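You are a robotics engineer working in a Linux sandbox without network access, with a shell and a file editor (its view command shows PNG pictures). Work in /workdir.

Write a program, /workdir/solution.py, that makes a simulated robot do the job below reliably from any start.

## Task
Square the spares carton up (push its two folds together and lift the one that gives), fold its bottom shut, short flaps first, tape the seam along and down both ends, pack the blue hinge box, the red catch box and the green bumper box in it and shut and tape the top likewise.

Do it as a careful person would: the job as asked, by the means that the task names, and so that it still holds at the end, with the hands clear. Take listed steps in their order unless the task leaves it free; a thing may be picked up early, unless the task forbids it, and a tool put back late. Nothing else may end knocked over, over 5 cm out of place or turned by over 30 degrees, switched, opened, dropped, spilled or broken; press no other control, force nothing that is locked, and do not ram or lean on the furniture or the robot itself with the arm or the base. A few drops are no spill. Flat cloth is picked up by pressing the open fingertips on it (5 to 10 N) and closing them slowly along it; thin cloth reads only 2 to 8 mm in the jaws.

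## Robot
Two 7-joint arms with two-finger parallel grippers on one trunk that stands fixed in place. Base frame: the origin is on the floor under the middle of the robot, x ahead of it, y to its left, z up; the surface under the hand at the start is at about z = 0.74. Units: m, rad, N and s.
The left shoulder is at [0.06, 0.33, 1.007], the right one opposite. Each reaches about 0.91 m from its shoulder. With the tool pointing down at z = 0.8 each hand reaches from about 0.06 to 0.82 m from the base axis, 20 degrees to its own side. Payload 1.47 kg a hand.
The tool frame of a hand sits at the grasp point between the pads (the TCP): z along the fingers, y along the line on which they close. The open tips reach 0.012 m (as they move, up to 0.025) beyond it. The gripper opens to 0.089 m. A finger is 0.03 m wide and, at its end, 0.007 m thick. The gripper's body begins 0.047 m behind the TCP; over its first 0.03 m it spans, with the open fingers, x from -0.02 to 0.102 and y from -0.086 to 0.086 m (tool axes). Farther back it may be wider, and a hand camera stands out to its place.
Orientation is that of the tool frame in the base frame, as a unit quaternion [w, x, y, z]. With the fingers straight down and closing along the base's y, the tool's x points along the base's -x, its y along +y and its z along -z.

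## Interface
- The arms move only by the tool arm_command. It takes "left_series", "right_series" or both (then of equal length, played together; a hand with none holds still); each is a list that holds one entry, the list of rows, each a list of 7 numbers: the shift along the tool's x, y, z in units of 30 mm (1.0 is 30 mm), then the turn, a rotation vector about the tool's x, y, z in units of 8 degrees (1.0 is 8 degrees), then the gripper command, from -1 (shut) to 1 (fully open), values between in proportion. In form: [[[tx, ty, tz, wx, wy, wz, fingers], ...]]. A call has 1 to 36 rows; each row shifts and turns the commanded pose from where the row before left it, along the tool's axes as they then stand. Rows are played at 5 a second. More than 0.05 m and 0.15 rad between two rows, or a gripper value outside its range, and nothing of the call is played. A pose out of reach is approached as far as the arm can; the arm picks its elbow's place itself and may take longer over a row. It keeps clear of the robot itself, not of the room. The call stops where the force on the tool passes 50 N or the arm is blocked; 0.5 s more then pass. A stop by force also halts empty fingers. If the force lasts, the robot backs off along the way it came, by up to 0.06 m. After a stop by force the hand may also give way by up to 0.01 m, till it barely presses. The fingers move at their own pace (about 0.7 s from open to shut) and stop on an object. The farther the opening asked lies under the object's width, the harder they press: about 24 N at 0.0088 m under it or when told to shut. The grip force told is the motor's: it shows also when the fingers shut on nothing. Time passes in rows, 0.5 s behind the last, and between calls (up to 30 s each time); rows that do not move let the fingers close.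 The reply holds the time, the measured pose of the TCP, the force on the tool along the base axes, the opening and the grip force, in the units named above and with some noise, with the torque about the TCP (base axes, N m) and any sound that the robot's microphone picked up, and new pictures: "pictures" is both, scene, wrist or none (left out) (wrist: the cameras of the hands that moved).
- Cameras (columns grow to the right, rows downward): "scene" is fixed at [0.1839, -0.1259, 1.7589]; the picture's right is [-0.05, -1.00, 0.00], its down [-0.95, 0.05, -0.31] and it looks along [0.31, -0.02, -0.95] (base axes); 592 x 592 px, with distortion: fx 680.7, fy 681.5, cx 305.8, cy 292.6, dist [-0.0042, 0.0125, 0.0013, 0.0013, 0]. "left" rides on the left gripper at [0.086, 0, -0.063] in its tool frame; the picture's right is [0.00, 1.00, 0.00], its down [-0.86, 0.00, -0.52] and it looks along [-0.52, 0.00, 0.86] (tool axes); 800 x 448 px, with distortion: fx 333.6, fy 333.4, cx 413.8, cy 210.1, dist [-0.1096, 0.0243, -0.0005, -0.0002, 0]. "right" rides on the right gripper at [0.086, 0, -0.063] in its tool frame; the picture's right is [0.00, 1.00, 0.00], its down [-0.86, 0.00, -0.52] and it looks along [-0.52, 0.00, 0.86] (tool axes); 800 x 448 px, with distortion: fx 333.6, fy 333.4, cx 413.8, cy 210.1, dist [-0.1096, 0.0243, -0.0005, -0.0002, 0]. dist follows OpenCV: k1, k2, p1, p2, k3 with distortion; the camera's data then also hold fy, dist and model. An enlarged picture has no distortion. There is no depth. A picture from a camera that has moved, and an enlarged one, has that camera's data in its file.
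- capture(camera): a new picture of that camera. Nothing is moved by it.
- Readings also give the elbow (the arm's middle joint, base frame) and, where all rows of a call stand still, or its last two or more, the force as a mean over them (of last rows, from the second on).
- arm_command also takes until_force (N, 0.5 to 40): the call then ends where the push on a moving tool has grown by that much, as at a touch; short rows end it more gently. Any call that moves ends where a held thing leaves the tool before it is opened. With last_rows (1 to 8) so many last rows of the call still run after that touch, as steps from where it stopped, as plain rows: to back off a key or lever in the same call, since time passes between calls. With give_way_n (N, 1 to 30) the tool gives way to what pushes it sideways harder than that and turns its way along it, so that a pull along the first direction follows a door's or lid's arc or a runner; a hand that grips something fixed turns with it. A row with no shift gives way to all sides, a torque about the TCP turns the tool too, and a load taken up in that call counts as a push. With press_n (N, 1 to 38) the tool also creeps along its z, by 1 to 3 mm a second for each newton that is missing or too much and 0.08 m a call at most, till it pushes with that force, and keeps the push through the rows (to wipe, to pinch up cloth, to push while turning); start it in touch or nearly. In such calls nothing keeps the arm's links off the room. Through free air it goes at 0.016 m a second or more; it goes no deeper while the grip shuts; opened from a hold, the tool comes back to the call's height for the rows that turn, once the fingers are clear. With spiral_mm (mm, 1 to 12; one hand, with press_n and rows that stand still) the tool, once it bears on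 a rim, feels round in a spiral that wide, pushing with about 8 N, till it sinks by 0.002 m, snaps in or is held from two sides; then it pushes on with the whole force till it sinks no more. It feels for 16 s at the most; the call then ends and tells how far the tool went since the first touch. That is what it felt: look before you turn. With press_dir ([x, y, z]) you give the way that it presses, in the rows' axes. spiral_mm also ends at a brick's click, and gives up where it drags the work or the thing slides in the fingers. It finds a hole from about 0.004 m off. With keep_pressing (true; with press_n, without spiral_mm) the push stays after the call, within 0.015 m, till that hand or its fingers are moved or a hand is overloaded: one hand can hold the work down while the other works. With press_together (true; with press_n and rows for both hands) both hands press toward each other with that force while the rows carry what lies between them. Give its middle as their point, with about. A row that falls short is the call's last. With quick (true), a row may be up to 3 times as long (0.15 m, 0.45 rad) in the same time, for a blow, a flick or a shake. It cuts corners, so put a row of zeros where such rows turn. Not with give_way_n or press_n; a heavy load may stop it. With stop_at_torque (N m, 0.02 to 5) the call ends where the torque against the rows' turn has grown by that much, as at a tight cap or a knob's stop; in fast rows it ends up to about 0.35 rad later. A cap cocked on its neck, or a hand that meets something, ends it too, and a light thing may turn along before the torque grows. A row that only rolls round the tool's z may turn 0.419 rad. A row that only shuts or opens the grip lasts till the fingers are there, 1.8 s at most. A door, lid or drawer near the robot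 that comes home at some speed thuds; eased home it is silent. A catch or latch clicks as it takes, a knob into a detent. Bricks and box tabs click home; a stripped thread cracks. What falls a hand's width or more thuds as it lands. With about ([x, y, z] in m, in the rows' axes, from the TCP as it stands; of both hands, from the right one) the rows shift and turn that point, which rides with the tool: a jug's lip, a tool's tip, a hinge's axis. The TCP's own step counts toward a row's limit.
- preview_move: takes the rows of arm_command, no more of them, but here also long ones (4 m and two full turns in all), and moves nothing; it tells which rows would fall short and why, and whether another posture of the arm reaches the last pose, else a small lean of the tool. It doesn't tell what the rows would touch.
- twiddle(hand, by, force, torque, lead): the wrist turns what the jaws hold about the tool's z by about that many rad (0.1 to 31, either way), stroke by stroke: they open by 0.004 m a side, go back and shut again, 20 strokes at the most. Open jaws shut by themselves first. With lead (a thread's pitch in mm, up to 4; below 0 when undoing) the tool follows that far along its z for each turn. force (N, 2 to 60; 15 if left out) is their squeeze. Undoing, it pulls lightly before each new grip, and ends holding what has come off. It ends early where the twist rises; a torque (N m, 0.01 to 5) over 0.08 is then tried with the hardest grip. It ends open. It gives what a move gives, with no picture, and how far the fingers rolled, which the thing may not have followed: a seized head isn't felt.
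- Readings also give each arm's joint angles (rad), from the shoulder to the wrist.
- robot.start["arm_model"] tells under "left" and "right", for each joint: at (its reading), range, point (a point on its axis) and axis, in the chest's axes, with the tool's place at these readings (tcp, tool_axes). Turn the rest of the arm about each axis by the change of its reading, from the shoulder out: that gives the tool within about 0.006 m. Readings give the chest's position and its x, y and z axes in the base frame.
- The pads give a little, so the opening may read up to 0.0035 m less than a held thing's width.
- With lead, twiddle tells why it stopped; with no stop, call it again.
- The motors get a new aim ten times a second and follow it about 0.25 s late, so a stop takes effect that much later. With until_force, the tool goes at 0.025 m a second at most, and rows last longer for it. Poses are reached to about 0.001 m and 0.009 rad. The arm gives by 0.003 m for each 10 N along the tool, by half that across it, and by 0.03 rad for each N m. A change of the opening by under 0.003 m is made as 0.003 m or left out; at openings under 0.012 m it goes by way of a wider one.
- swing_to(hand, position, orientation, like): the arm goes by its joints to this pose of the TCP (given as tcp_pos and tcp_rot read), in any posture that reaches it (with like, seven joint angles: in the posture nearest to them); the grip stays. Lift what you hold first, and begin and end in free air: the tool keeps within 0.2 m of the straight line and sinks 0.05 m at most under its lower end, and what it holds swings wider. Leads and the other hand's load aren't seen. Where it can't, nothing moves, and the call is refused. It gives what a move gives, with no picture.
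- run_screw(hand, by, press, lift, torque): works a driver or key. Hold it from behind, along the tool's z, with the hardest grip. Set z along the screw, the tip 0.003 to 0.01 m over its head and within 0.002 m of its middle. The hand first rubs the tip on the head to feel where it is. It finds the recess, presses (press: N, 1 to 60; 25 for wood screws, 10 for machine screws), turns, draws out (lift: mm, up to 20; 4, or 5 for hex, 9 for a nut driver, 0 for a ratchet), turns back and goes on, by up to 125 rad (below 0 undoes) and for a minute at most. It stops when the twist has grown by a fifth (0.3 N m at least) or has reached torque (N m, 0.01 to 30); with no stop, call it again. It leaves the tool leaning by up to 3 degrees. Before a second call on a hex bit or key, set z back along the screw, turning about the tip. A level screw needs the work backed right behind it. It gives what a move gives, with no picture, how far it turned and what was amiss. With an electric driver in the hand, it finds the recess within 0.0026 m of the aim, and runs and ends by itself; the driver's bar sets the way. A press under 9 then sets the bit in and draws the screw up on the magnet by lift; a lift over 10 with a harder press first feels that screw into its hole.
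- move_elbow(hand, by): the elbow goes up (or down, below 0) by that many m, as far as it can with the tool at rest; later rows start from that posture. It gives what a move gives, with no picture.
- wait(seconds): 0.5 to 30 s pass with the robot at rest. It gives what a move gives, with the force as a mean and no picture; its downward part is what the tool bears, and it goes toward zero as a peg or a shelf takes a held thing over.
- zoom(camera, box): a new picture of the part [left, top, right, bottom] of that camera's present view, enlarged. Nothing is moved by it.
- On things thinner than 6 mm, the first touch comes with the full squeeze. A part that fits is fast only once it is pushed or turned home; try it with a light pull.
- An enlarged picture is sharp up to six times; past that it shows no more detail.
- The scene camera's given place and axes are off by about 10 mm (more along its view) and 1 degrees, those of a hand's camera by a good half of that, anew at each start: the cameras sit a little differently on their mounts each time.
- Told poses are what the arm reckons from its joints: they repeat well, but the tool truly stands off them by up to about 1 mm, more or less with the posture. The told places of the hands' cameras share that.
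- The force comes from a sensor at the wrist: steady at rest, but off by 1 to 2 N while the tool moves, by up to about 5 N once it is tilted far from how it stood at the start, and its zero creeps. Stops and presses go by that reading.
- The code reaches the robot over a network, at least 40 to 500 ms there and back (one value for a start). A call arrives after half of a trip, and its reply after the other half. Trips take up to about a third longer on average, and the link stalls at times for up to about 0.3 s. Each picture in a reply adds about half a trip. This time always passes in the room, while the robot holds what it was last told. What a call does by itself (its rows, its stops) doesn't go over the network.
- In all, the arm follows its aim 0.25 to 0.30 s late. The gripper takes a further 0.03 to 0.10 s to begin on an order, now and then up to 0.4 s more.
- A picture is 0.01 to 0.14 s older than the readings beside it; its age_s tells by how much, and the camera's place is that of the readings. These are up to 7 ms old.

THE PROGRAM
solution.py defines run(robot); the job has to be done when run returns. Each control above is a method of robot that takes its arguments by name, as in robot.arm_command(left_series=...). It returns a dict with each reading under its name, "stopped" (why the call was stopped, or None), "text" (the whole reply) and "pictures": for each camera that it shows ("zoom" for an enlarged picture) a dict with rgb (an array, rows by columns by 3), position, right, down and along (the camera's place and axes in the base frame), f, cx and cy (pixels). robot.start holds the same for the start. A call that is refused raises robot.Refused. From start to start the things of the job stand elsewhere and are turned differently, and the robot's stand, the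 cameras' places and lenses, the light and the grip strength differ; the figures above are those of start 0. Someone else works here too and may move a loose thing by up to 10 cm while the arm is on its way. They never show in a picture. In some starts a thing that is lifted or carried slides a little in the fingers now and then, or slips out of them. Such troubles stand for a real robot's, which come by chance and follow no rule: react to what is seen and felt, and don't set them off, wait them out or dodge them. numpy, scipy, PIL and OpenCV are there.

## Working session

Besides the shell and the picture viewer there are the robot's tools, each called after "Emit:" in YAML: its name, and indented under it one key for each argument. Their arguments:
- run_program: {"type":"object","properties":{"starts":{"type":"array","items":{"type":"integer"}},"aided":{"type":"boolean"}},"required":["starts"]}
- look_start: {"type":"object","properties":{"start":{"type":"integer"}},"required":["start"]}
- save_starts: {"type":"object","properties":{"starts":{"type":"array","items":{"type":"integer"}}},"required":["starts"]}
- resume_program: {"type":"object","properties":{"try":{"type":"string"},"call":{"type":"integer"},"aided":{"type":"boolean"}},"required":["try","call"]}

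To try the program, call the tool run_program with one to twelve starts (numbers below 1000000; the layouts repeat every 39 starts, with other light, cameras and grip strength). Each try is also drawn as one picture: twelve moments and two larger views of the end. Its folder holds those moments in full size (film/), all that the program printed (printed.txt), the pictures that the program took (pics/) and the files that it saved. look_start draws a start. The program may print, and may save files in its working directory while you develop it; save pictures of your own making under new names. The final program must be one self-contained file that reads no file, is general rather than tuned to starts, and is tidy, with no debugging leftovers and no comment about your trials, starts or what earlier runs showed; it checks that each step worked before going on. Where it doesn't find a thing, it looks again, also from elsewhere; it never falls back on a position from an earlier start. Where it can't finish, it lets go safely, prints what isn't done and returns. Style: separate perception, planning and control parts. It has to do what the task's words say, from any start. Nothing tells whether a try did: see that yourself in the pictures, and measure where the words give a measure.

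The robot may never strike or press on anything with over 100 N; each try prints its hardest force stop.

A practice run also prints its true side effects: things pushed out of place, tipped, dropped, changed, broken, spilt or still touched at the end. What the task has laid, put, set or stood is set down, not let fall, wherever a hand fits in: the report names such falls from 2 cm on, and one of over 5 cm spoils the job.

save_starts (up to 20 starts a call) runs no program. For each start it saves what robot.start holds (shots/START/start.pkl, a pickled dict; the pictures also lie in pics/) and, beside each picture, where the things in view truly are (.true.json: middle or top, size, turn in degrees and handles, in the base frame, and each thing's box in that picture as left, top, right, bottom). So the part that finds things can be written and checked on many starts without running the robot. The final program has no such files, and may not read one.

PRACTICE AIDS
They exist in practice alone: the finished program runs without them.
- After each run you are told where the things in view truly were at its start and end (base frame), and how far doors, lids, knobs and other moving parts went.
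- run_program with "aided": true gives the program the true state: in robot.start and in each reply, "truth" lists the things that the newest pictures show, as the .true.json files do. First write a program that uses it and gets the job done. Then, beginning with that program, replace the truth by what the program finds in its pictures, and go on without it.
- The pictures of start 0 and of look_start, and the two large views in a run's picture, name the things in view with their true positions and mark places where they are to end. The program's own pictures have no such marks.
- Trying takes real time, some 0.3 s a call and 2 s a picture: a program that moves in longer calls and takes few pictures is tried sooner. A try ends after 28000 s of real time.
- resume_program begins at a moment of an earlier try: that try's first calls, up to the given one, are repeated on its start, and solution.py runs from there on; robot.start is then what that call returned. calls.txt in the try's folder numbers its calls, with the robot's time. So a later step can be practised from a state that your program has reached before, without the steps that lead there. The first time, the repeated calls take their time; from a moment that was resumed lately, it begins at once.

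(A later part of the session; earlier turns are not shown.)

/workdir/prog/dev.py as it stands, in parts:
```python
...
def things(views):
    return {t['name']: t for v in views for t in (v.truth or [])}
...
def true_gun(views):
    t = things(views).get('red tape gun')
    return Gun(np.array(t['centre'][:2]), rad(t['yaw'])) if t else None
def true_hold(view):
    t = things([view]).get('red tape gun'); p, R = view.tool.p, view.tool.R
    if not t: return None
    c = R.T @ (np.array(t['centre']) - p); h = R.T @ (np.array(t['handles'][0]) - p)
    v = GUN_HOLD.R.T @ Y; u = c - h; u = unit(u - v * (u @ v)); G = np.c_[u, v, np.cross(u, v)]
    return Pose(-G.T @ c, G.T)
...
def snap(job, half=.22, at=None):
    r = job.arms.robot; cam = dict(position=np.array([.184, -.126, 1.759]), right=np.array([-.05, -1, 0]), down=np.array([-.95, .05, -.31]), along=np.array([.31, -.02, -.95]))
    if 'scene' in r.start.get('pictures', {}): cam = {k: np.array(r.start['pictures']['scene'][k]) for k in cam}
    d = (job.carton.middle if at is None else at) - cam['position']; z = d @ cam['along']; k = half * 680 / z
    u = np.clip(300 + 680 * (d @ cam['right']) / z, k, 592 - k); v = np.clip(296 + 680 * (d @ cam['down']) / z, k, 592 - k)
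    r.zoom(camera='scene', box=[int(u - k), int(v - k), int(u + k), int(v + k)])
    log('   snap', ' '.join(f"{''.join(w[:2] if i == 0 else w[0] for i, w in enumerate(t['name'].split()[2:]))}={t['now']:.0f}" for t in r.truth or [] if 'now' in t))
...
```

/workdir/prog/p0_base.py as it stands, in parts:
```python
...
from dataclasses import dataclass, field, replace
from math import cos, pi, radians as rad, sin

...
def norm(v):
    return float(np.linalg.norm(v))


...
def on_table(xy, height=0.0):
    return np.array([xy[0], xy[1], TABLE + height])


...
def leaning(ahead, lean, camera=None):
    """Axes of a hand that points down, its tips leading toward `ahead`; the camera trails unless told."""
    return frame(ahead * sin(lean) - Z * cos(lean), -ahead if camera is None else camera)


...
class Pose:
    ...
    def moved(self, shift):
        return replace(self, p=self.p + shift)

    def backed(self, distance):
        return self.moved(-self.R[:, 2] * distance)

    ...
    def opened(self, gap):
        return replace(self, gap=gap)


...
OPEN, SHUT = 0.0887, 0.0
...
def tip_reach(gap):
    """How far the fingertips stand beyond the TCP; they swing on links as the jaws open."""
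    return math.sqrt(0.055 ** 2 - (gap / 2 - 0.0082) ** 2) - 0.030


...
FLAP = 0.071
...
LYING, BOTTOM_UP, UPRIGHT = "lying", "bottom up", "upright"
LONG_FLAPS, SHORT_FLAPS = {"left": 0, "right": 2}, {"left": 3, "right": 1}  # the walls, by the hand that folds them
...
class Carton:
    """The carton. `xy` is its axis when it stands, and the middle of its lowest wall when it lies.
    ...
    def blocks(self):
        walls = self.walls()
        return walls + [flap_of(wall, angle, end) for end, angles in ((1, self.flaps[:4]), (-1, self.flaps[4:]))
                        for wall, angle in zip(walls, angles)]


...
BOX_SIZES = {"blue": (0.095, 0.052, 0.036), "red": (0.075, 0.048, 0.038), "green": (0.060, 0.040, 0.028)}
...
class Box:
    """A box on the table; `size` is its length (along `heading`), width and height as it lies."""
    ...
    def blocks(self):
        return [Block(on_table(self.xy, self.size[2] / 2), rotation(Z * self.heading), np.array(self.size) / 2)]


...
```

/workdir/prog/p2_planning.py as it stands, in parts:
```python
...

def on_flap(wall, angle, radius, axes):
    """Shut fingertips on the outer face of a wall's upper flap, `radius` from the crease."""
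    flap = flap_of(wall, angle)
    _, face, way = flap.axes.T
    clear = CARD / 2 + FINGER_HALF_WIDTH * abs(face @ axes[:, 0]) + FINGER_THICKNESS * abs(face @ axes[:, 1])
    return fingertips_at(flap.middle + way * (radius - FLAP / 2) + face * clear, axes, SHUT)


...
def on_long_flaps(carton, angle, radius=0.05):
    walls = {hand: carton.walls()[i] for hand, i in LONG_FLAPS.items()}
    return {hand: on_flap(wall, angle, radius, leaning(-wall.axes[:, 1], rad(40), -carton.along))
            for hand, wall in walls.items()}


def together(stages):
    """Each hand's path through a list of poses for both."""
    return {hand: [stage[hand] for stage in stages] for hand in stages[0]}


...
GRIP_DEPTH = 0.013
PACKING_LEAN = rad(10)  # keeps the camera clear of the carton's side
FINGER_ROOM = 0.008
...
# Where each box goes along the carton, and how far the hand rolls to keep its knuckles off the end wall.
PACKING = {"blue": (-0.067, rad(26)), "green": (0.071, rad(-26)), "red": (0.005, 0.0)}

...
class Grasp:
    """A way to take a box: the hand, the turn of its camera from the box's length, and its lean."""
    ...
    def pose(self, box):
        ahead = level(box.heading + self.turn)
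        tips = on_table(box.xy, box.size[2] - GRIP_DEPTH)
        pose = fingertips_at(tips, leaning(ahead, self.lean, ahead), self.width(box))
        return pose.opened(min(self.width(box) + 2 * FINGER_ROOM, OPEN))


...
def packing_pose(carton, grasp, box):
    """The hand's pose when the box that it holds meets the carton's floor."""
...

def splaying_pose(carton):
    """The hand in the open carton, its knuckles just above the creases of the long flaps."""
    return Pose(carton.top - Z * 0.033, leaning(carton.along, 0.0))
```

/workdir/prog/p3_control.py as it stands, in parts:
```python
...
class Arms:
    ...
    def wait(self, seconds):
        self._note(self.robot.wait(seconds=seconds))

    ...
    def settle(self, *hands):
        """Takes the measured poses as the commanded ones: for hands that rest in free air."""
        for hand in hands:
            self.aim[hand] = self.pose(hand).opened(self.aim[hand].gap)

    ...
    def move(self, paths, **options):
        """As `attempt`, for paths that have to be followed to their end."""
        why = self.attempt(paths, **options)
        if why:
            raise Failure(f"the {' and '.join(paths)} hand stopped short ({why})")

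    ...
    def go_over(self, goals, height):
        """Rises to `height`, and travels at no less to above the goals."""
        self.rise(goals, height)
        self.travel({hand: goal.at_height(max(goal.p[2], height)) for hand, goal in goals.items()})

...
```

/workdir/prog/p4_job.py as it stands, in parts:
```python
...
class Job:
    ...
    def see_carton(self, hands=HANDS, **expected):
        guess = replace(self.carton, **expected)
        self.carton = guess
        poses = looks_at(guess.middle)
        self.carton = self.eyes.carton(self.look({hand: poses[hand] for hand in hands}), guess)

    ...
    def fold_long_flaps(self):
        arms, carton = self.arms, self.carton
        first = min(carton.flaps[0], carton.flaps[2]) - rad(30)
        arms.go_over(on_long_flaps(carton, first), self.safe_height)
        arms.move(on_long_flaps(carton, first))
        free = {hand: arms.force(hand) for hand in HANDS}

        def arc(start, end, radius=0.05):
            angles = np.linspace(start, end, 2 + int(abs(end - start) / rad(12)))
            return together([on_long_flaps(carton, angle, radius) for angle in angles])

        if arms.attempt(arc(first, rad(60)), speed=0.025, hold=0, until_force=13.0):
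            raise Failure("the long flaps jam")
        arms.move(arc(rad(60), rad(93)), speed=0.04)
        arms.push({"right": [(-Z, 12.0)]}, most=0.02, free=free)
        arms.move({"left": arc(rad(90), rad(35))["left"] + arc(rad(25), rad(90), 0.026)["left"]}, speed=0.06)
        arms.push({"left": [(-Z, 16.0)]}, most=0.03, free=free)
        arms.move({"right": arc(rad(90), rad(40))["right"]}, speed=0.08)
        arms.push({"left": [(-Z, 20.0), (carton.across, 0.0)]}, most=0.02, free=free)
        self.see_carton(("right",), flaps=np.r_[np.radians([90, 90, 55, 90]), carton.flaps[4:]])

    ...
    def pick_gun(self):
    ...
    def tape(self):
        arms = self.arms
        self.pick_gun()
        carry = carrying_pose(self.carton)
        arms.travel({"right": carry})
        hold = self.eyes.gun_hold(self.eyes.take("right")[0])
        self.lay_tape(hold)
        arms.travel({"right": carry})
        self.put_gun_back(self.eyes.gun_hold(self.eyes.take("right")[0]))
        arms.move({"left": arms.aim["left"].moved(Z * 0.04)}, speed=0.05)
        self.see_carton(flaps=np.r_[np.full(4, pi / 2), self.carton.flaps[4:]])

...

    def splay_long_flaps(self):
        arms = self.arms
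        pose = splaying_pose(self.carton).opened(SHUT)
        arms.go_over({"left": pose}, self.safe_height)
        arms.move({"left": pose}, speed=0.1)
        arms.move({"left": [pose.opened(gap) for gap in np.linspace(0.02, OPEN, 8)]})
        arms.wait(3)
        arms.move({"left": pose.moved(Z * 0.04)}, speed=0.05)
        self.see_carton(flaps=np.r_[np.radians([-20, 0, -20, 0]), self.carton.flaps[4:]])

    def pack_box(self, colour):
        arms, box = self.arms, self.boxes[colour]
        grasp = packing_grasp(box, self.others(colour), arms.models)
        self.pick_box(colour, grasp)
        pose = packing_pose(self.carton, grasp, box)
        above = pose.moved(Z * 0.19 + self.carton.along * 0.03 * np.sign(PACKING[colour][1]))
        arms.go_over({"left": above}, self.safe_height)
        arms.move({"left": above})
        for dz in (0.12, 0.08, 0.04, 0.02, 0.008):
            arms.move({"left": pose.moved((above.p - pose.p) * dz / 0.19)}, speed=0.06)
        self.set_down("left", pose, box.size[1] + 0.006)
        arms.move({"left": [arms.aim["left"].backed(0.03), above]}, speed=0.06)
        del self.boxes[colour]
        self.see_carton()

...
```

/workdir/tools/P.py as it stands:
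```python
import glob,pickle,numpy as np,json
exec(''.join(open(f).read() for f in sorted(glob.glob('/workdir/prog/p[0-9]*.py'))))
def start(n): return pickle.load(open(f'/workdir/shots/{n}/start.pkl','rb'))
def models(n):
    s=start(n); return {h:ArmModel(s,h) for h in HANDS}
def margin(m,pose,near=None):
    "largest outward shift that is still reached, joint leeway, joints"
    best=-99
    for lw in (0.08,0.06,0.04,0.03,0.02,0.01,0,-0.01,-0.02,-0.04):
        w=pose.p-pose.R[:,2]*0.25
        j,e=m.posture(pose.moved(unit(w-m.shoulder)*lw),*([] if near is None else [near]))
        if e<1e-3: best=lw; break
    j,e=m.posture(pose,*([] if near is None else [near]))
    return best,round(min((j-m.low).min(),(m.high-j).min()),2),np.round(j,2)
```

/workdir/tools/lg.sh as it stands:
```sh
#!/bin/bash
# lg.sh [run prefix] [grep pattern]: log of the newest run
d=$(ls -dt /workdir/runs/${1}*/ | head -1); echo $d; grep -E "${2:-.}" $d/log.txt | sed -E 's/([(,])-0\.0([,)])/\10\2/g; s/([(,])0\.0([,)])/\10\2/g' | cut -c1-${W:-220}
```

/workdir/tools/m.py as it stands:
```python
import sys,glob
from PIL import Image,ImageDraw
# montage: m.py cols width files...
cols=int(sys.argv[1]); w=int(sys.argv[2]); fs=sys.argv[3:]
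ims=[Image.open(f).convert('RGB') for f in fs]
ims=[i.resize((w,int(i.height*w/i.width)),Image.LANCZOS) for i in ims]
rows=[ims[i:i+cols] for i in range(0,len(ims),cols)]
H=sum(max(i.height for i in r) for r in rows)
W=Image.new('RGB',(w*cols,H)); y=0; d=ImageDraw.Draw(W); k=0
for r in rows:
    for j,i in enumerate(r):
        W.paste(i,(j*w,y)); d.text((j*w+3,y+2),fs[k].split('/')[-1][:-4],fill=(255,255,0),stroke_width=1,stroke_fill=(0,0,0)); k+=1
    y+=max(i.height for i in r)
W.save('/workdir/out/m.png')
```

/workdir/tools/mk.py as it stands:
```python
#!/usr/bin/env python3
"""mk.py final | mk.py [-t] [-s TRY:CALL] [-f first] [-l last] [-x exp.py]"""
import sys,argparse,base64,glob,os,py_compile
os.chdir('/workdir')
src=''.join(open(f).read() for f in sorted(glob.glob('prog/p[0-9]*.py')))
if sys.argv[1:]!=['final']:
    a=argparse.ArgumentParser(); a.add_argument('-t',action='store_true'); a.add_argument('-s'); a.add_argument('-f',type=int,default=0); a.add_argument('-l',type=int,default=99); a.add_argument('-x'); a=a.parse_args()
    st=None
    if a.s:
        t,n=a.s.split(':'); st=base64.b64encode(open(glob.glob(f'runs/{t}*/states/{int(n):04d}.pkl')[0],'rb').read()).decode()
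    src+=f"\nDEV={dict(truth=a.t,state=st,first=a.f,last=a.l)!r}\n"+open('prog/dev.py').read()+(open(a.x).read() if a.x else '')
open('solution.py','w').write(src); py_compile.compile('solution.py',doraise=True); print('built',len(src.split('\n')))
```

View /workdir/out/m.png

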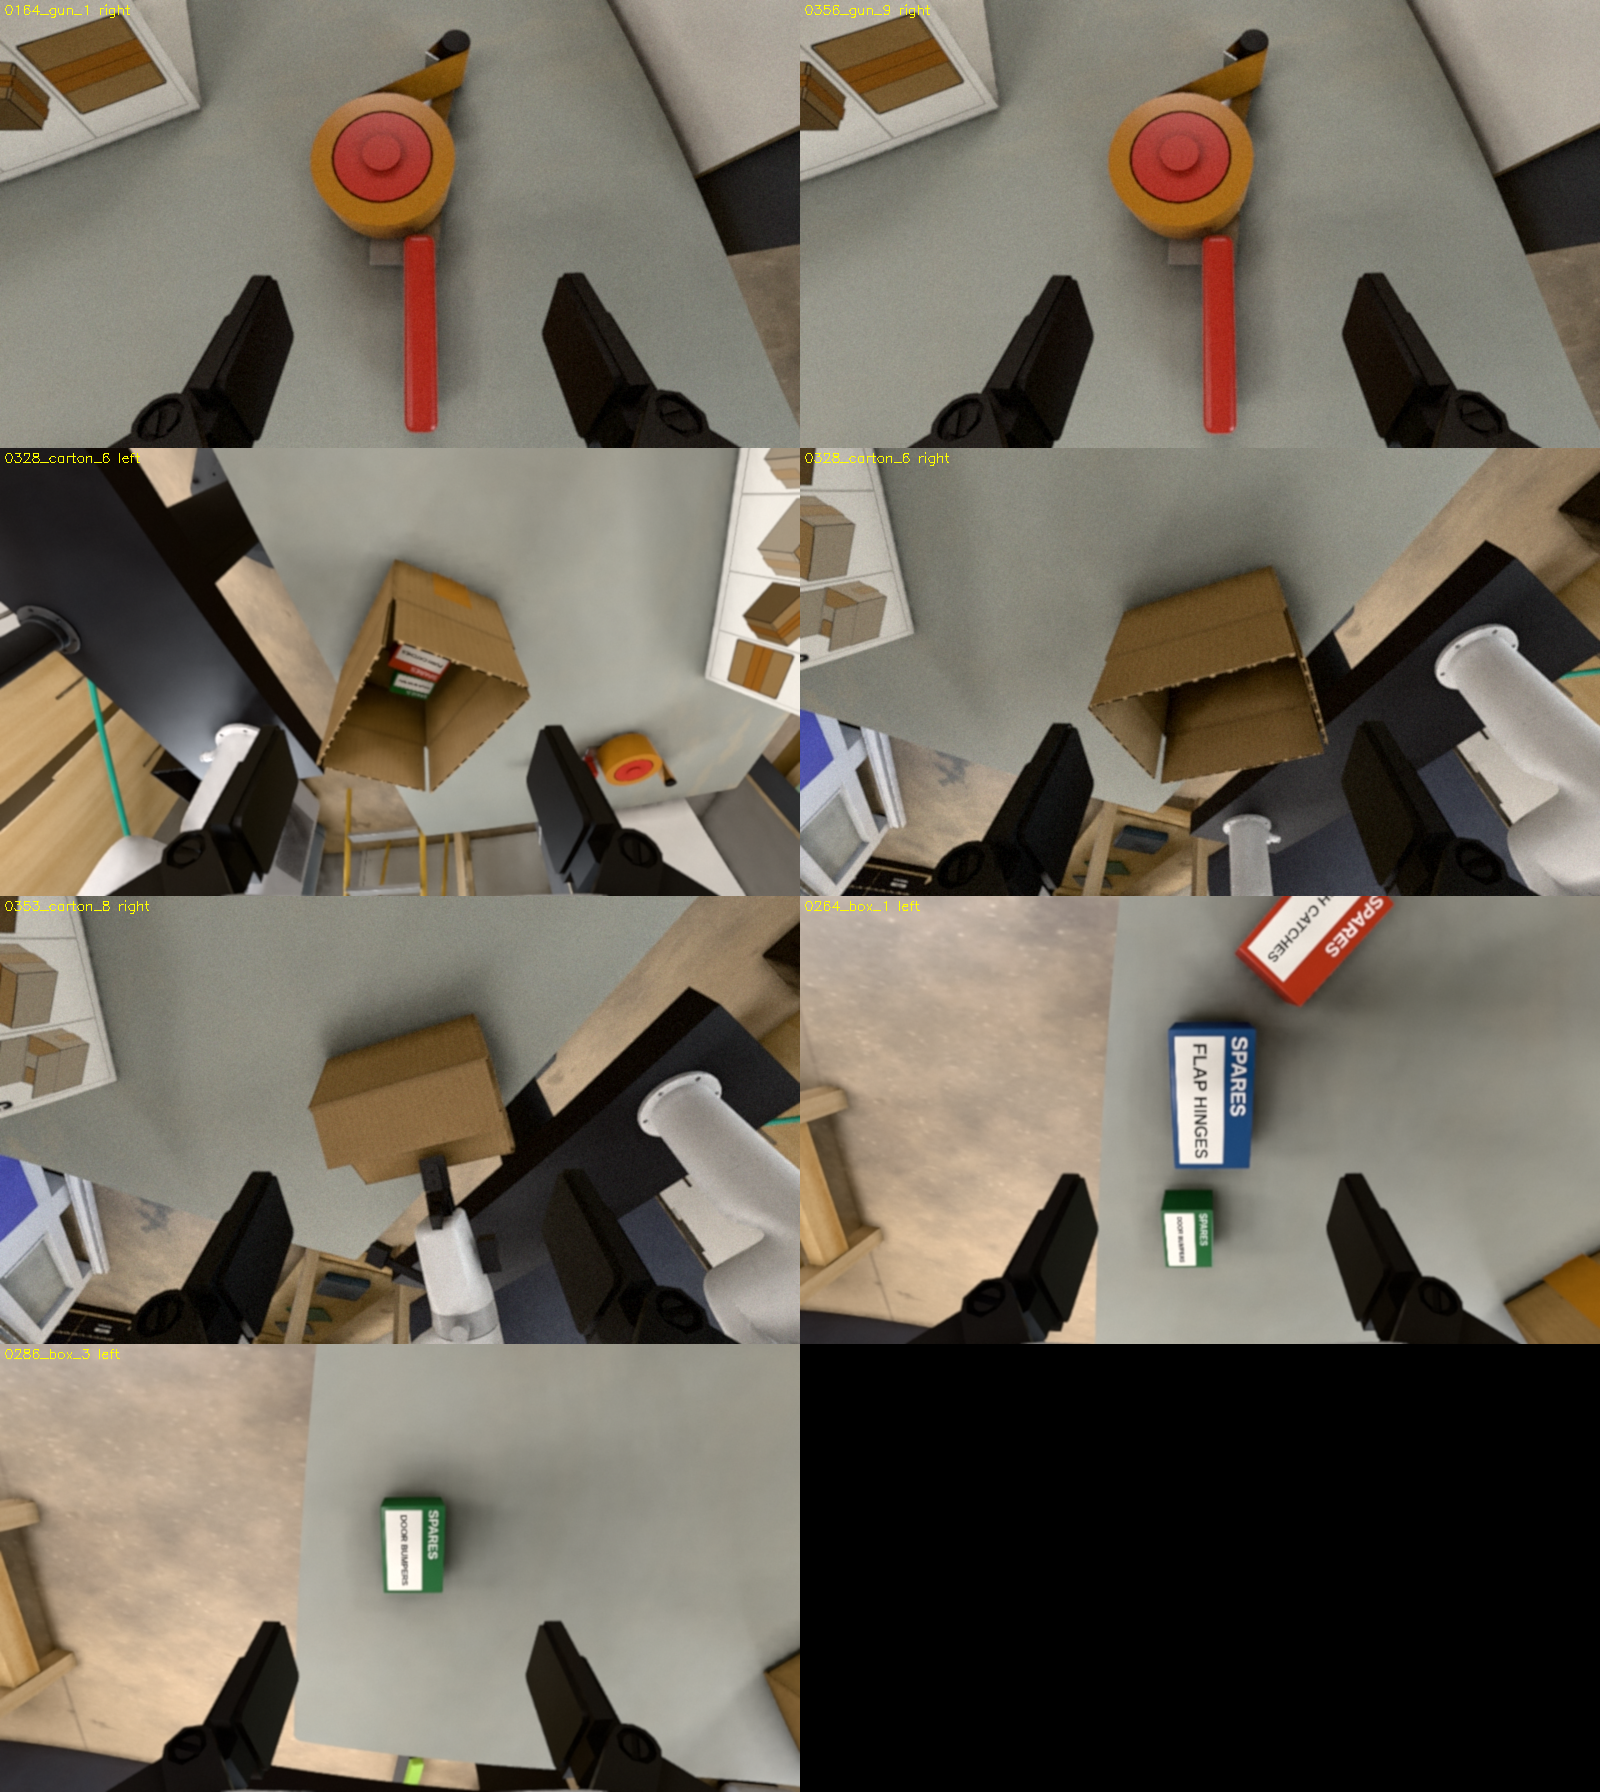

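```bash
cd /workdir; python3 - <<'EOF'
import pickle,glob
d=pickle.load(open(glob.glob('runs/045_start1/looks/0356*')[0],'rb')); print([t['name'] for t in d['views'][0]['truth']])
p='prog/dev.py'; s=open(p).read()
s=s.replace("t = things(views).get('red tape gun')","t = next((t for k, t in things(views).items() if 'tape gun' in k), None)")
s=s.replace("t = things([view]).get('red tape gun');","t = next((t for k, t in things([view]).items() if 'tape gun' in k), None);")
open(p,'w').write(s)
p='prog/p2_planning.py'; s=open(p).read()
s=s.replace('''def on_flap(wall, angle, radius, axes):
    """Shut fingertips on the outer face of a wall's upper flap, `radius` from the crease."""''','''def on_flap(wall, angle, radius, axes, side=1):
    """Shut fingertips on the outer (1) or inner (-1) side of a wall's upper flap, `radius` from the crease."""''')
s=s.replace("way * (radius - FLAP / 2) + face * clear, axes","way * (radius - FLAP / 2) + face * side * clear, axes")
s=s.replace('''def together(stages):''','''def inside_long_flaps(carton, angle):
    walls = {hand: carton.walls()[i] for hand, i in LONG_FLAPS.items()}
    return {hand: on_flap(wall, angle, 0.056, leaning(-wall.axes[:, 1], rad(22), -carton.along), side=-1)
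            for hand, wall in walls.items()}


def sweep(poses_at, start, end):
    """Each hand's path through the poses that belong to the angles from `start` to `end`."""
    return together([poses_at(angle) for angle in np.linspace(start, end, 2 + int(abs(end - start) / rad(12)))])


def together(stages):''')
s=s.replace('''PACKING = {"blue": (-0.067, rad(26)), "green": (0.071, rad(-26)), "red": (0.005, 0.0)}''','''PACKING = {"blue": (-0.067, rad(26)), "red": (0.005, 0.0), "green": (0.071, rad(-26))}''')
s=s.replace("PACKING_LEAN = rad(10)","PACKING_LEAN = rad(7)")
a=s.index('def splaying_pose'); s=s[:a].rstrip()+'\n'
open(p,'w').write(s)
p='prog/p4_job.py'; s=open(p).read()
a=s.index('    def splay_long_flaps'); b=s.index('    def pack_box')
s=s[:a]+'''    def splay_long_flaps(self):
        arms, carton = self.arms, self.carton
        poses_at = partial(inside_long_flaps, carton)
        arms.go_over(poses_at(rad(20)), self.safe_height)
        arms.move(poses_at(rad(20)), speed=0.08)
        arms.move(sweep(poses_at, rad(20), rad(-30)), speed=0.05); snap(self)
        arms.move(sweep(poses_at, rad(-30), rad(-82)), speed=0.05); snap(self)
        arms.wait(5)
        arms.move(sweep(poses_at, rad(-82), rad(-20)), speed=0.08)
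        self.see_carton(flaps=np.r_[np.radians([-40, 0, -40, 0]), self.carton.flaps[4:]])

'''+s[b:]
s=s.replace('''        arms.go_over(on_long_flaps(carton, first), self.safe_height)
        arms.move(on_long_flaps(carton, first))
''','''        behind = {hand: pose.backed(0.06) for hand, pose in on_long_flaps(carton, first).items()}
        arms.go_over(behind, self.safe_height)
        arms.move(together([behind, on_long_flaps(carton, first)]))
''').replace("first = min(carton.flaps[0], carton.flaps[2]) - rad(30)","first = min(carton.flaps[0], carton.flaps[2], 0.0) - rad(22)")
s=s.replace('''        self.pick_gun()
        carry''','''        self.pick_gun()
        carry''')
open(p,'w').write(s)
p='prog/p0_base.py'; s=open(p).read()
s=s.replace("from math import cos","from functools import partial\nfrom math import cos")
open(p,'w').write(s)
EOF
tools/mk.py -t -s 044:251 -f 7 -l 11
```

```text
['spares carton', 'blue hinge box', 'spares carton inside', 'red catch box', 'green bumper box', 'spares carton back top flap', 'spares carton back wall', 'spares carton right top flap', 'spares carton left top flap', 'spares carton front top flap', 'spares carton back bottom flap', 'spares carton right wall', 'spares carton left wall', 'spares carton right bottom flap', 'spares carton left bottom flap', 'spares carton front bottom flap']
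built 1300
```

Emit:
resume_program:
  try: "044_start1"
  call: 251
  aided: true

```text
start 1: the program ran to its end; ended at 701 s after 109 calls; force stops 0; side effects: spares carton back top is still touched; green bumper box was let fall 3 cm into its place; picture: runs/046_start1/film.png
truly, at the start (base frame, m): spares carton middle [0.59, -0.112, 0.742], turned -78.0 degrees; blue hinge box middle [0.642, 0.242, 0.758], turned -125.0 degrees; spares carton inside top [0.546, -0.121, 0.813], turned -78.0 degrees; red catch box middle [0.759, 0.272, 0.759], turned 149.0 degrees; green bumper box middle [0.694, 0.061, 0.754], turned 129.0 degrees; spares carton back bottom flap middle [0.534, -0.267, 0.751], turned to 0.0 degrees (shut 90.0, open 0.0); spares carton front bottom flap middle [0.505, -0.13, 0.742], turned to 0.0 degrees (shut 90.0, open 0.0); spares carton left bottom flap middle [0.503, -0.099, 0.748], turned to 0.0 degrees (shut 90.0, open 0.0); spares carton back wall middle [0.618, -0.249, 0.751], turned to 178.0 degrees (shut 90.0, open 0.0); spares carton left wall middle [0.584, -0.083, 0.748], turned to 2.0 degrees (shut 90.0, open 0.0); spares carton left top flap middle [0.664, -0.066, 0.748], turned to 0.0 degrees (shut 90.0, open 0.0); spares carton back top flap middle [0.703, -0.231, 0.751], turned to 0.0 degrees (shut 90.0, open 0.0); spares carton front top flap middle [0.674, -0.094, 0.742], turned to 0.0 degrees (shut 90.0, open 0.0)
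truly, at the end (base frame, m): spares carton middle [0.5, -0.222, 0.792], turned -129.0 degrees; blue hinge box middle [0.48, -0.133, 0.765], turned 142.0 degrees; spares carton inside top [0.444, -0.177, 0.748], turned -129.0 degrees; red catch box middle [0.442, -0.181, 0.762], turned 140.0 degrees; green bumper box middle [0.403, -0.229, 0.761], turned 141.0 degrees; spares carton back top flap middle [0.413, -0.157, 0.843], turned to 90.3 degrees (shut 90.0, open 0.0); spares carton back wall middle [0.386, -0.135, 0.792], turned to 91.8 degrees (shut 90.0, open 0.0); spares carton right top flap middle [0.401, -0.229, 0.839], turned to 90.0 degrees (shut 90.0, open 0.0); spares carton left top flap middle [0.485, -0.128, 0.839], turned to 90.0 degrees (shut 90.0, open 0.0); spares carton front top flap middle [0.478, -0.204, 0.865], turned to 52.4 degrees (shut 90.0, open 0.0); spares carton back bottom flap middle [0.414, -0.157, 0.742], turned to 90.0 degrees (shut 90.0, open 0.0); spares carton right wall middle [0.379, -0.258, 0.792], turned to 88.2 degrees (shut 90.0, open 0.0); spares carton left wall middle [0.507, -0.099, 0.792], turned to 88.2 degrees (shut 90.0, open 0.0); spares carton right bottom flap middle [0.401, -0.229, 0.745], turned to 89.7 degrees (shut 90.0, open 0.0); spares carton left bottom flap middle [0.485, -0.128, 0.745], turned to 89.7 degrees (shut 90.0, open 0.0); spares carton front bottom flap middle [0.472, -0.2, 0.742], turned to 90.0 degrees (shut 90.0, open 0.0)
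truly, parts that move: spares carton back bottom flap turns from 90 (shut) to 0 (open) degrees: 0 at the start, 0 to 90 on the way, 90 at the end; spares carton front bottom flap turns from 90 (shut) to 0 (open) degrees: 0 at the start, 0 to 90.2 on the way, 90 at the end; spares carton left bottom flap turns from 90 (shut) to 0 (open) degrees: 0 at the start, 0 to 89.9 on the way, 89.7 at the end; spares carton back wall turns from 90 (shut) to 0 (open) degrees: 178 at the start, 91.8 to 178 on the way, 91.8 at the end; spares carton left wall turns from 90 (shut) to 0 (open) degrees: 2 at the start, 2 to 88.2 on the way, 88.2 at the end; spares carton left top flap turns from 90 (shut) to 0 (open) degrees: 0 at the start, 0 to 140.9 on the way, 90 at the end; spares carton back top flap turns from 90 (shut) to 0 (open) degrees: 0 at the start, -80 to 90.3 on the way, 90.3 at the end; spares carton front top flap turns from 90 (shut) to 0 (open) degrees: 0 at the start, -75.8 to 90.3 on the way, 52.4 at the end
FAILED AttributeError("'NoneType' object has no attribute 'heading'")
```

```bash
cd /workdir; tools/lg.sh | grep -v "x[0-9]* |l F([-0-9.]\{1,4\},[-0-9.]\{1,4\},[-0-9.]\{1,4\})$"
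```

```text
/workdir/runs/046_start1/
==== step 7 packing the boxes @251
-- pack @251
-- splay_long_flaps @251
[252] 482s x17 |l F(-0.3,0.2,-0.5) |r F(1.0,-0.3,-1.0)
[253] 484s x6 |l F(-0.2,0.2,-0.3) |r F(1.1,-0.5,-0.8)
[254] 486s x7 |l F(0.2,5.2,0.4) e(-1,1,1) |r F(1.0,-6.0,-1.8) e(-0,-3,-2)
   snap frtf=-26 batf=-38 baw=93 letf=0 ritf=-0 frbf=90 lew=87 riw=87 babf=90 lebf=90 ribf=90
[256] 489s x12 |l F(-0.1,2.9,2.9) e(-0,1,3) |r F(0.5,-4.3,3.9) e(-0,-2,2)
   snap frtf=-75 batf=-80 baw=93 letf=0 ritf=-0 frbf=90 babf=90 lew=87 riw=87 lebf=90 ribf=90
[258] 495s wait |r F(0.5,-4.3,3.3)
[259] 497s x8 |l F(0.2,-0.1,-0.3) |r F(1.0,-0.3,-0.8)
[260] 498s x2 |l F(-0.4,0.5,-0.9) |r F(0.8,-0.5,-1.7) e(1,0,-1)
[261] 502s x17 |l F(0.2,0.1,-0.6) |r F(0.3,-0.5,-0.8)
  >> carton upright (0.4521,-0.1860) h-129.1 a92.4 (-46,-0,-43,0,90,90,90,90)
-- pack_box blue @263
-- pick_box blue Grasp(hand='left', turn=3.141592653589793, lean=0.12217304763960307) @263
  >> box blue (0.6460,0.3110) h-170.0
[270] 515s x3 |l F(0.4,0,-0.3) g52.0
[271] 517s x4 |l F(0.2,0.1,-2.2) g52.0
[272] 518s x4 |l F(0.2,0.4,-1.3) g52.0
[273] 522s x14 |l F(0.6,0.4,-1.7) g52.0
[274] 523s x2 |l F(0.2,0.5,-1.6) g52.0
[275] 525s x7 |l F(0.1,0.2,-1.9) g52.0
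[276] 527s x5 |l F(0,0.4,-1.3) g52.0
[277] 528s x5 |l F(0.5,0.2,-1.5) g52.0
[278] 530s x3 |l F(-0.1,0.2,-1.4) g52.0
[279] 531s x3 |l F(0.1,0.2,-1.5) g52.0
[280] 532s x6 |l F(0,0.8,-0.3) e(1,0,9) g52.0 !! stopped in row 5 (left hand): touch
[283] 543s x20 |l F(0.3,0.1,-0.6) |r F(0.4,-0.5,-0.6)
  >> carton upright (0.4523,-0.1860) h-129.2 a92.6 (-46,-0,-43,0,90,90,90,90)
-- pack_box red @285
-- pick_box red Grasp(hand='left', turn=3.141592653589793, lean=0.12217304763960307) @285
[286] 548s x17 |l F(0.2,0.3,-0.3) e(0,1,2)
  >> box red (0.7590,0.2720) h149.0
[292] 557s x3 |l F(0.4,0.3,-0.7) g48.0
[293] 558s x4 |l F(0,0.1,-1.0) g48.0
[294] 560s x4 |l F(0.4,-0.5,-1.6) g48.0
[295] 564s x17 |l F(0,0.2,-1.2) e(-0,0,2) g48.0
[296] 565s x2 |l F(0,0.1,-1.0) g48.0
[297] 567s x7 |l F(0,0.1,-1.1) g48.0
[298] 569s x5 |l F(0,0.3,-1.2) g48.0
[299] 570s x5 |l F(0.3,0.3,-1.5) g48.0
[300] 572s x3 |l F(-0.1,0.3,-1.3) g48.0
[301] 573s x3 |l F(-0.1,0.2,-0.8) g48.0
[302] 574s x6 |l F(0.5,0.2,-0.4) e(-1,0,12) g48.0 !! stopped in row 3 (left hand): touch
[306] 585s x17 |l F(0.2,0,-0.1) |r F(0.7,-0.4,-0.2)
  >> carton upright (0.4523,-0.1860) h-129.2 a92.6 (-46,-0,-43,0,90,90,90,90)
-- pack_box green @308
-- pick_box green Grasp(hand='left', turn=3.141592653589793, lean=0.12217304763960307) @308
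  >> box green (0.5260,0.3100) h-170.0
[315] 598s x3 |l F(0.3,0.3,0.2) g39.2
[316] 599s x4 |l F(0.2,0.7,-0.7) g39.2
[317] 601s x5 |l F(0.2,0.1,-0.7) g39.2
[318] 604s x14 |l F(0,0.2,-1.1) g39.2
[319] 606s x2 |l F(-0.1,-0.1,-1.2) g39.2
[320] 608s x7 |l F(-0.3,0.2,-1.1) g39.2
[321] 609s x5 |l F(0,0.2,-0.7) g39.2
[322] 611s x5 |l F(0,-0.1,-1.0) g39.2
[323] 612s x3 |l F(0.2,0,0.7) e(-1,-0,1) g39.2
[324] 613s x3 |l F(-1.1,-7.7,17.2) e(-1,1,12) g39.2
[325] 614s x6 |l F(-0.6,-0.7,1.4) e(-4,1,28) g39.2 !! stopped in row 2 (left hand): touch
[327] 620s x16 |l F(-0.1,-0.1,-0.4) r(-0.3,-0.6,-0.7)
[328] 620s x1 |l F(-0.4,0.3,-1.0) r(-0.4,-0.6,-0.7)
[329] 625s x17 |l F(0.2,0.3,-0.6) e(-3,3,-1) r(-0.3,-0.5,-0.6) |r F(0.8,-0.4,-0.6)
  >> carton upright (0.4523,-0.1860) h-129.1 a92.3 (-46,-0,-43,0,90,90,90,90)
==== step 8 folding the top's short flaps @331
-- fold_short_flaps @331
[332] 629s x12 |l F(-0.3,0.1,-0.6) |r F(-0.1,0,-0.3) e(-1,-1,-0)
[333] 630s x4 |l F(-0.1,0.1,-0.6) |r F(0.1,-0.3,0.2)
[334] 636s x24 |l F(1.7,-0.5,4.1) e(4,1,4) |r F(-2.1,1.0,2.3) e(-1,0,1)
[335] 651s wait |l F(1.4,-0.5,4.0)
[336] 653s x7 |l F(-0.7,-0.1,-0.6) |r F(0,-0.1,-0.2)
[337] 655s x3 |l F(-0.2,-0.1,-0.3) |r F(0.2,-0.5,-0.1)
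[338] 658s x12 |l F(0.1,0.1,-0.4) |r F(0.6,-0.8,-0.2)
  >> carton upright (0.4525,-0.1850) h-129.3 a92.5 (-46,90,-43,85,90,90,90,90)
==== step 9 folding the top's long flaps @340
-- fold_long_flaps @340
[341] 664s x20 |l F(-0.1,0.1,-0.3) |r F(1.8,-0.9,-0.8)
[342] 666s x6 |l F(-0.4,-0.5,-0.2) |r F(1.8,-0.5,-0.2)
[343] 673s x32 |l F(-0.5,-3.9,2.3) e(1,-1,2) |r F(2.0,1.0,5.1) e(-0,1,4)
[344] 676s x8 |l F(-0.1,-2.1,3.9) e(1,0,4) |r F(2.0,-1.8,6.8) e(-1,-1,5)
[345] 677s x2 |l F(-0.1,-2.1,4.0) |r F(2.1,-1.5,6.4) e(-1,-1,4)
[346] 678s x2 |l F(-0.1,-1.3,3.8) |r F(4.2,-3.9,11.0) e(-1,-1,6)
[347] 682s x16 |l F(-0.4,-3.9,4.6) e(1,-1,2) |r F(3.0,-3.1,11.4)
[348] 683s x3 |l F(0,-3.9,6.3) e(1,-0,4) |r F(3.0,-2.7,11.1)
[349] 684s x2 |l F(-1.4,-6.2,15.1) e(1,-0,9) |r F(2.6,-2.8,10.8)
[350] 686s x7 |l F(-1.4,-6.4,15.2) |r F(1.7,-1.0,-0.5)
[351] 687s x2 |l F(-0.1,-1.6,17.1) e(1,3,12) r(0.9,-0.6,0)
[352] 688s x2 |l F(-1.5,-2.1,20.3) e(1,4,14) r(1.1,-0.6,0.1)
[353] 689s x2 |l F(-0.8,0.1,19.5) e(1,5,14) r(1.1,-0.7,0)
[354] 691s x3 |l F(-0.8,0.1,19.5) |r F(1.8,-1.1,-1.0)
[355] 695s x17 |l F(-0.8,0,19.7) |r F(0.4,-0.6,-0.4)
  >> carton upright (0.4430,-0.1785) h-128.9 a91.6 (90,90,52,90,90,90,90,90)
==== step 10 taping the top @356
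-- tape @356
-- pick_gun @356
[357] 699s x17 |l F(-0.7,0.1,19.5) |r F(-1.0,-0.2,0.7)
[358] 701s x4 |l F(-0.6,0.7,19.0) |r F(-1.4,-0.3,0.5)
  >> gun None
FAILED   File "solution.py", line 1272, in g
    return f(self, *a, **k)
  File "solution.py", line 1050, in pick_gun
    pose = gun_grasp(self.gun).opened(0.05)
           ~~~~~~~~~^^^^^^^^^^
  File "solution.py", line 474, in gun_grasp
    axes = rotation(Z * gun.heading)
                        ^^^^^^^^^^^
AttributeError: 'NoneType' object has no attribute 'heading'
   snap batf=90 baw=92 ritf=90 letf=90 frtf=52 babf=90 riw=88 lew=88 ribf=90 lebf=90 frbf=90
end @360 cpu 7
```

```bash
cd /workdir; cat > /tmp/a.py <<'EOF'
exec(open('/workdir/tools/P.py').read())
c=Carton(UPRIGHT,np.zeros(2),0.0,flaps=np.radians([-44,0,-44,0,90,90,90,90]))
def pts(gap):
    g=gap/2; ap=0.074+(gap-0.055)*0.375
    P={'cam':[(x,y,-b) for x,b in((.094,.066),(.106,.086),(.073,.077),(.083,.0715)) for y in(-.012,.012)],
       'dark':[(-.055,y,-b) for b in(.08,.116) for y in(-.016,.016)],
       'knuckle':[(x,s*(ap+(g+.0135-ap)*t),-(.053+(0.0-.053)*t)) for x in(-.0155,.0155) for s in(-1,1) for t in np.linspace(0,1,8)],
       'tip':[(x,s*(g+.0075),tip_reach(gap)) for x in(-.0155,.0155) for s in(-1,1)]+[(x,s*(g+.0135),tip_reach(gap)-.009) for x in(-.008,.008) for s in(-1,1)],
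       'body':[(x,y,-.047) for x in(-.02,.028) for y in(-.051,.051)]}
    return P
def dist(p,b):
    q=abs(b.axes.T@(p-b.middle))-b.half
    return norm(np.maximum(q,0))+min(q.max(),0)
names=['w-','e+','w+','e-','f-','s+','f+','s-']
import sys
for lean in (7,10,13):
  for col in PACKING:
    box=Box(col,np.zeros(2),0.0,BOX_SIZES[col]); pose=packing_pose(c,Grasp('left',pi,rad(lean)),box)
    o=f'{lean} {col}: '
    for k,v in pts(box.size[1]+.006).items():
        d=[(min(dist(pose.p+pose.R@np.array(p),b) for p in v),n) for b,n in zip(c.blocks(),names)]
        o+=f'{k} {min(d)[0]*1000:.0f}{min(d)[1]}  '
    cam=pose.p+pose.R@np.array([.094,0,-.066]); print(o,np.round(cam-on_table([0,0]),3))
EOF
python3 /tmp/a.py; grep -n "326\|327" runs/046_start1/log.txt; ls runs/046_start1/film
```

```text
7 blue: cam 4f+  dark 12f-  knuckle 10s-  tip 11e-  body 29s-   [-0.011  0.083  0.128]
7 red: cam 10f+  dark 19f-  knuckle 21s+  tip 54w-  body 42w-   [0.005 0.082 0.131]
7 green: cam -1f+  dark 6f-  knuckle 7s+  tip 9e+  body 21s+   [0.018 0.082 0.12 ]
10 blue: cam 11f+  dark 6f-  knuckle 9s-  tip 11e-  body 28s-   [-0.009  0.077  0.132]
10 red: cam 17f+  dark 13f-  knuckle 21s+  tip 54e+  body 38w-   [0.005 0.077 0.136]
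10 green: cam 5f+  dark -0f-  knuckle 6s+  tip 8e+  body 21s+   [0.017 0.077 0.123]
13 blue: cam 17f+  dark 0f-  knuckle 9s-  tip 11e-  body 27s-   [-0.007  0.072  0.135]
13 red: cam 24f+  dark 6f-  knuckle 21s+  tip 55e+  body 35w-   [0.005 0.072 0.14 ]
13 green: cam 12f+  dark 3f-  knuckle 5s+  tip 8e+  body 20s+   [0.015 0.071 0.127]
81:[326] 616s x3 |l F(0.3,0.9,1.9)
82:[327] 620s x16 |l F(-0.1,-0.1,-0.4) r(-0.3,-0.6,-0.7)
00_477s.png
01_502s.png
02_502s.png
03_530s.png
04_558s.png
05_589s.png
06_589s.png
07_620s.png
08_653s.png
09_688s.png
10_688s.png
11_701s.png
```

```bash
cd /workdir; cat > exp/x2.py <<'EOF'
def experiment(job):
    arms=job.arms; arms.settle('left','right'); r=arms.robot
    arms.aim['left']=arms.aim['left'].opened(SHUT)
    for i in range(4):
        arms.move({'left':arms.aim['left'].moved(-Z*.003)})
    r.zoom(camera='right',box=[280,60,560,330]); snap(job,.14); r.capture(camera='left')
EOF
ls runs/046_start1/states; tools/mk.py -t -s 046:308 -x exp/x2.py
```

```text
0251.pkl
0263.pkl
0285.pkl
0308.pkl
0331.pkl
0340.pkl
0356.pkl
0360.pkl
built 1306
```

Emit:
resume_program:
  try: "046_start1"
  call: 323
  aided: true

```text
start 1: the program ran to its end; ended at 617 s after 7 calls; force stops 0; side effects: spares bumper box is still touched; spares catch box is still touched; picture: runs/047_start1/film.png
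truly, at the start (base frame, m): spares carton middle [0.59, -0.112, 0.742], turned -78.0 degrees; blue hinge box middle [0.642, 0.242, 0.758], turned -125.0 degrees; spares carton inside top [0.546, -0.121, 0.813], turned -78.0 degrees; red catch box middle [0.759, 0.272, 0.759], turned 149.0 degrees; green bumper box middle [0.694, 0.061, 0.754], turned 129.0 degrees; spares carton back bottom flap middle [0.534, -0.267, 0.751], turned to 0.0 degrees (shut 90.0, open 0.0); spares carton front bottom flap middle [0.505, -0.13, 0.742], turned to 0.0 degrees (shut 90.0, open 0.0); spares carton left bottom flap middle [0.503, -0.099, 0.748], turned to 0.0 degrees (shut 90.0, open 0.0); spares carton back wall middle [0.618, -0.249, 0.751], turned to 178.0 degrees (shut 90.0, open 0.0); spares carton left wall middle [0.584, -0.083, 0.748], turned to 2.0 degrees (shut 90.0, open 0.0); spares carton left top flap middle [0.664, -0.066, 0.748], turned to 0.0 degrees (shut 90.0, open 0.0); spares carton back top flap middle [0.703, -0.231, 0.751], turned to 0.0 degrees (shut 90.0, open 0.0); spares carton front top flap middle [0.674, -0.094, 0.742], turned to 0.0 degrees (shut 90.0, open 0.0)
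truly, at the end (base frame, m): spares carton middle [0.51, -0.229, 0.792], turned -129.0 degrees; blue hinge box middle [0.489, -0.141, 0.765], turned 142.0 degrees; spares carton inside top [0.454, -0.184, 0.748], turned -129.0 degrees; red catch box middle [0.451, -0.19, 0.762], turned 141.0 degrees; green bumper box middle [0.416, -0.232, 0.788], turned 141.0 degrees; spares carton right wall middle [0.388, -0.265, 0.792], turned to 87.4 degrees (shut 90.0, open 0.0); spares carton right bottom flap middle [0.409, -0.236, 0.745], turned to 89.8 degrees (shut 90.0, open 0.0); spares carton right top flap middle [0.388, -0.265, 0.875], turned to -0.0 degrees (shut 90.0, open 0.0); spares carton back wall middle [0.395, -0.143, 0.792], turned to 92.6 degrees (shut 90.0, open 0.0); spares carton back bottom flap middle [0.422, -0.166, 0.742], turned to 89.9 degrees (shut 90.0, open 0.0); spares carton front bottom flap middle [0.482, -0.206, 0.742], turned to 90.1 degrees (shut 90.0, open 0.0); spares carton back top flap middle [0.375, -0.127, 0.868], turned to -45.5 degrees (shut 90.0, open 0.0); spares carton front top flap middle [0.529, -0.244, 0.869], turned to -42.8 degrees (shut 90.0, open 0.0); spares carton left bottom flap middle [0.495, -0.136, 0.745], turned to 89.8 degrees (shut 90.0, open 0.0); spares carton left wall middle [0.516, -0.107, 0.792], turned to 87.4 degrees (shut 90.0, open 0.0); spares carton left top flap middle [0.516, -0.107, 0.875], turned to 0.0 degrees (shut 90.0, open 0.0)
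truly, parts that move: spares carton back bottom flap turns from 90 (shut) to 0 (open) degrees: 0 at the start, 0 to 89.9 on the way, 89.9 at the end; spares carton front bottom flap turns from 90 (shut) to 0 (open) degrees: 0 at the start, 0 to 90.2 on the way, 90.1 at the end; spares carton left bottom flap turns from 90 (shut) to 0 (open) degrees: 0 at the start, 0 to 89.9 on the way, 89.8 at the end; spares carton back wall turns from 90 (shut) to 0 (open) degrees: 178 at the start, 92.6 to 178 on the way, 92.6 at the end; spares carton left wall turns from 90 (shut) to 0 (open) degrees: 2 at the start, 2 to 87.4 on the way, 87.4 at the end; spares carton left top flap turns from 90 (shut) to 0 (open) degrees: 0 at the start, 0 to 0 on the way, 0 at the end; spares carton back top flap turns from 90 (shut) to 0 (open) degrees: 0 at the start, -80 to 0.9 on the way, -45.5 at the end; spares carton front top flap turns from 90 (shut) to 0 (open) degrees: 0 at the start, -75.8 to 0.7 on the way, -42.8 at the end
```

```bash
cd /workdir; tools/lg.sh; tools/m.py 3 600 $(ls runs/047_start1/pics/*.png | tail -3)
```

```text
/workdir/runs/047_start1/
[309] 613s x2 |l F(0.4,-0.7,3.9) e(0,1,3) g39.2
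[310] 614s x2 |l F(0.4,-2.1,8.1) e(0,1,6) g39.2
[311] 615s x2 |l F(-0.3,-4.9,12.5) e(0,1,9) g39.2
[312] 616s x2 |l F(-0.5,-6.8,16.8) e(0,2,11) g39.2
   snap riw=87 ribf=90 ritf=-0 baw=93 babf=90 frbf=90 batf=-46 frtf=-43 lebf=90 lew=87 letf=0
FINISHED
end @315 cpu 0bash: tools/m.py: Permission denied
```

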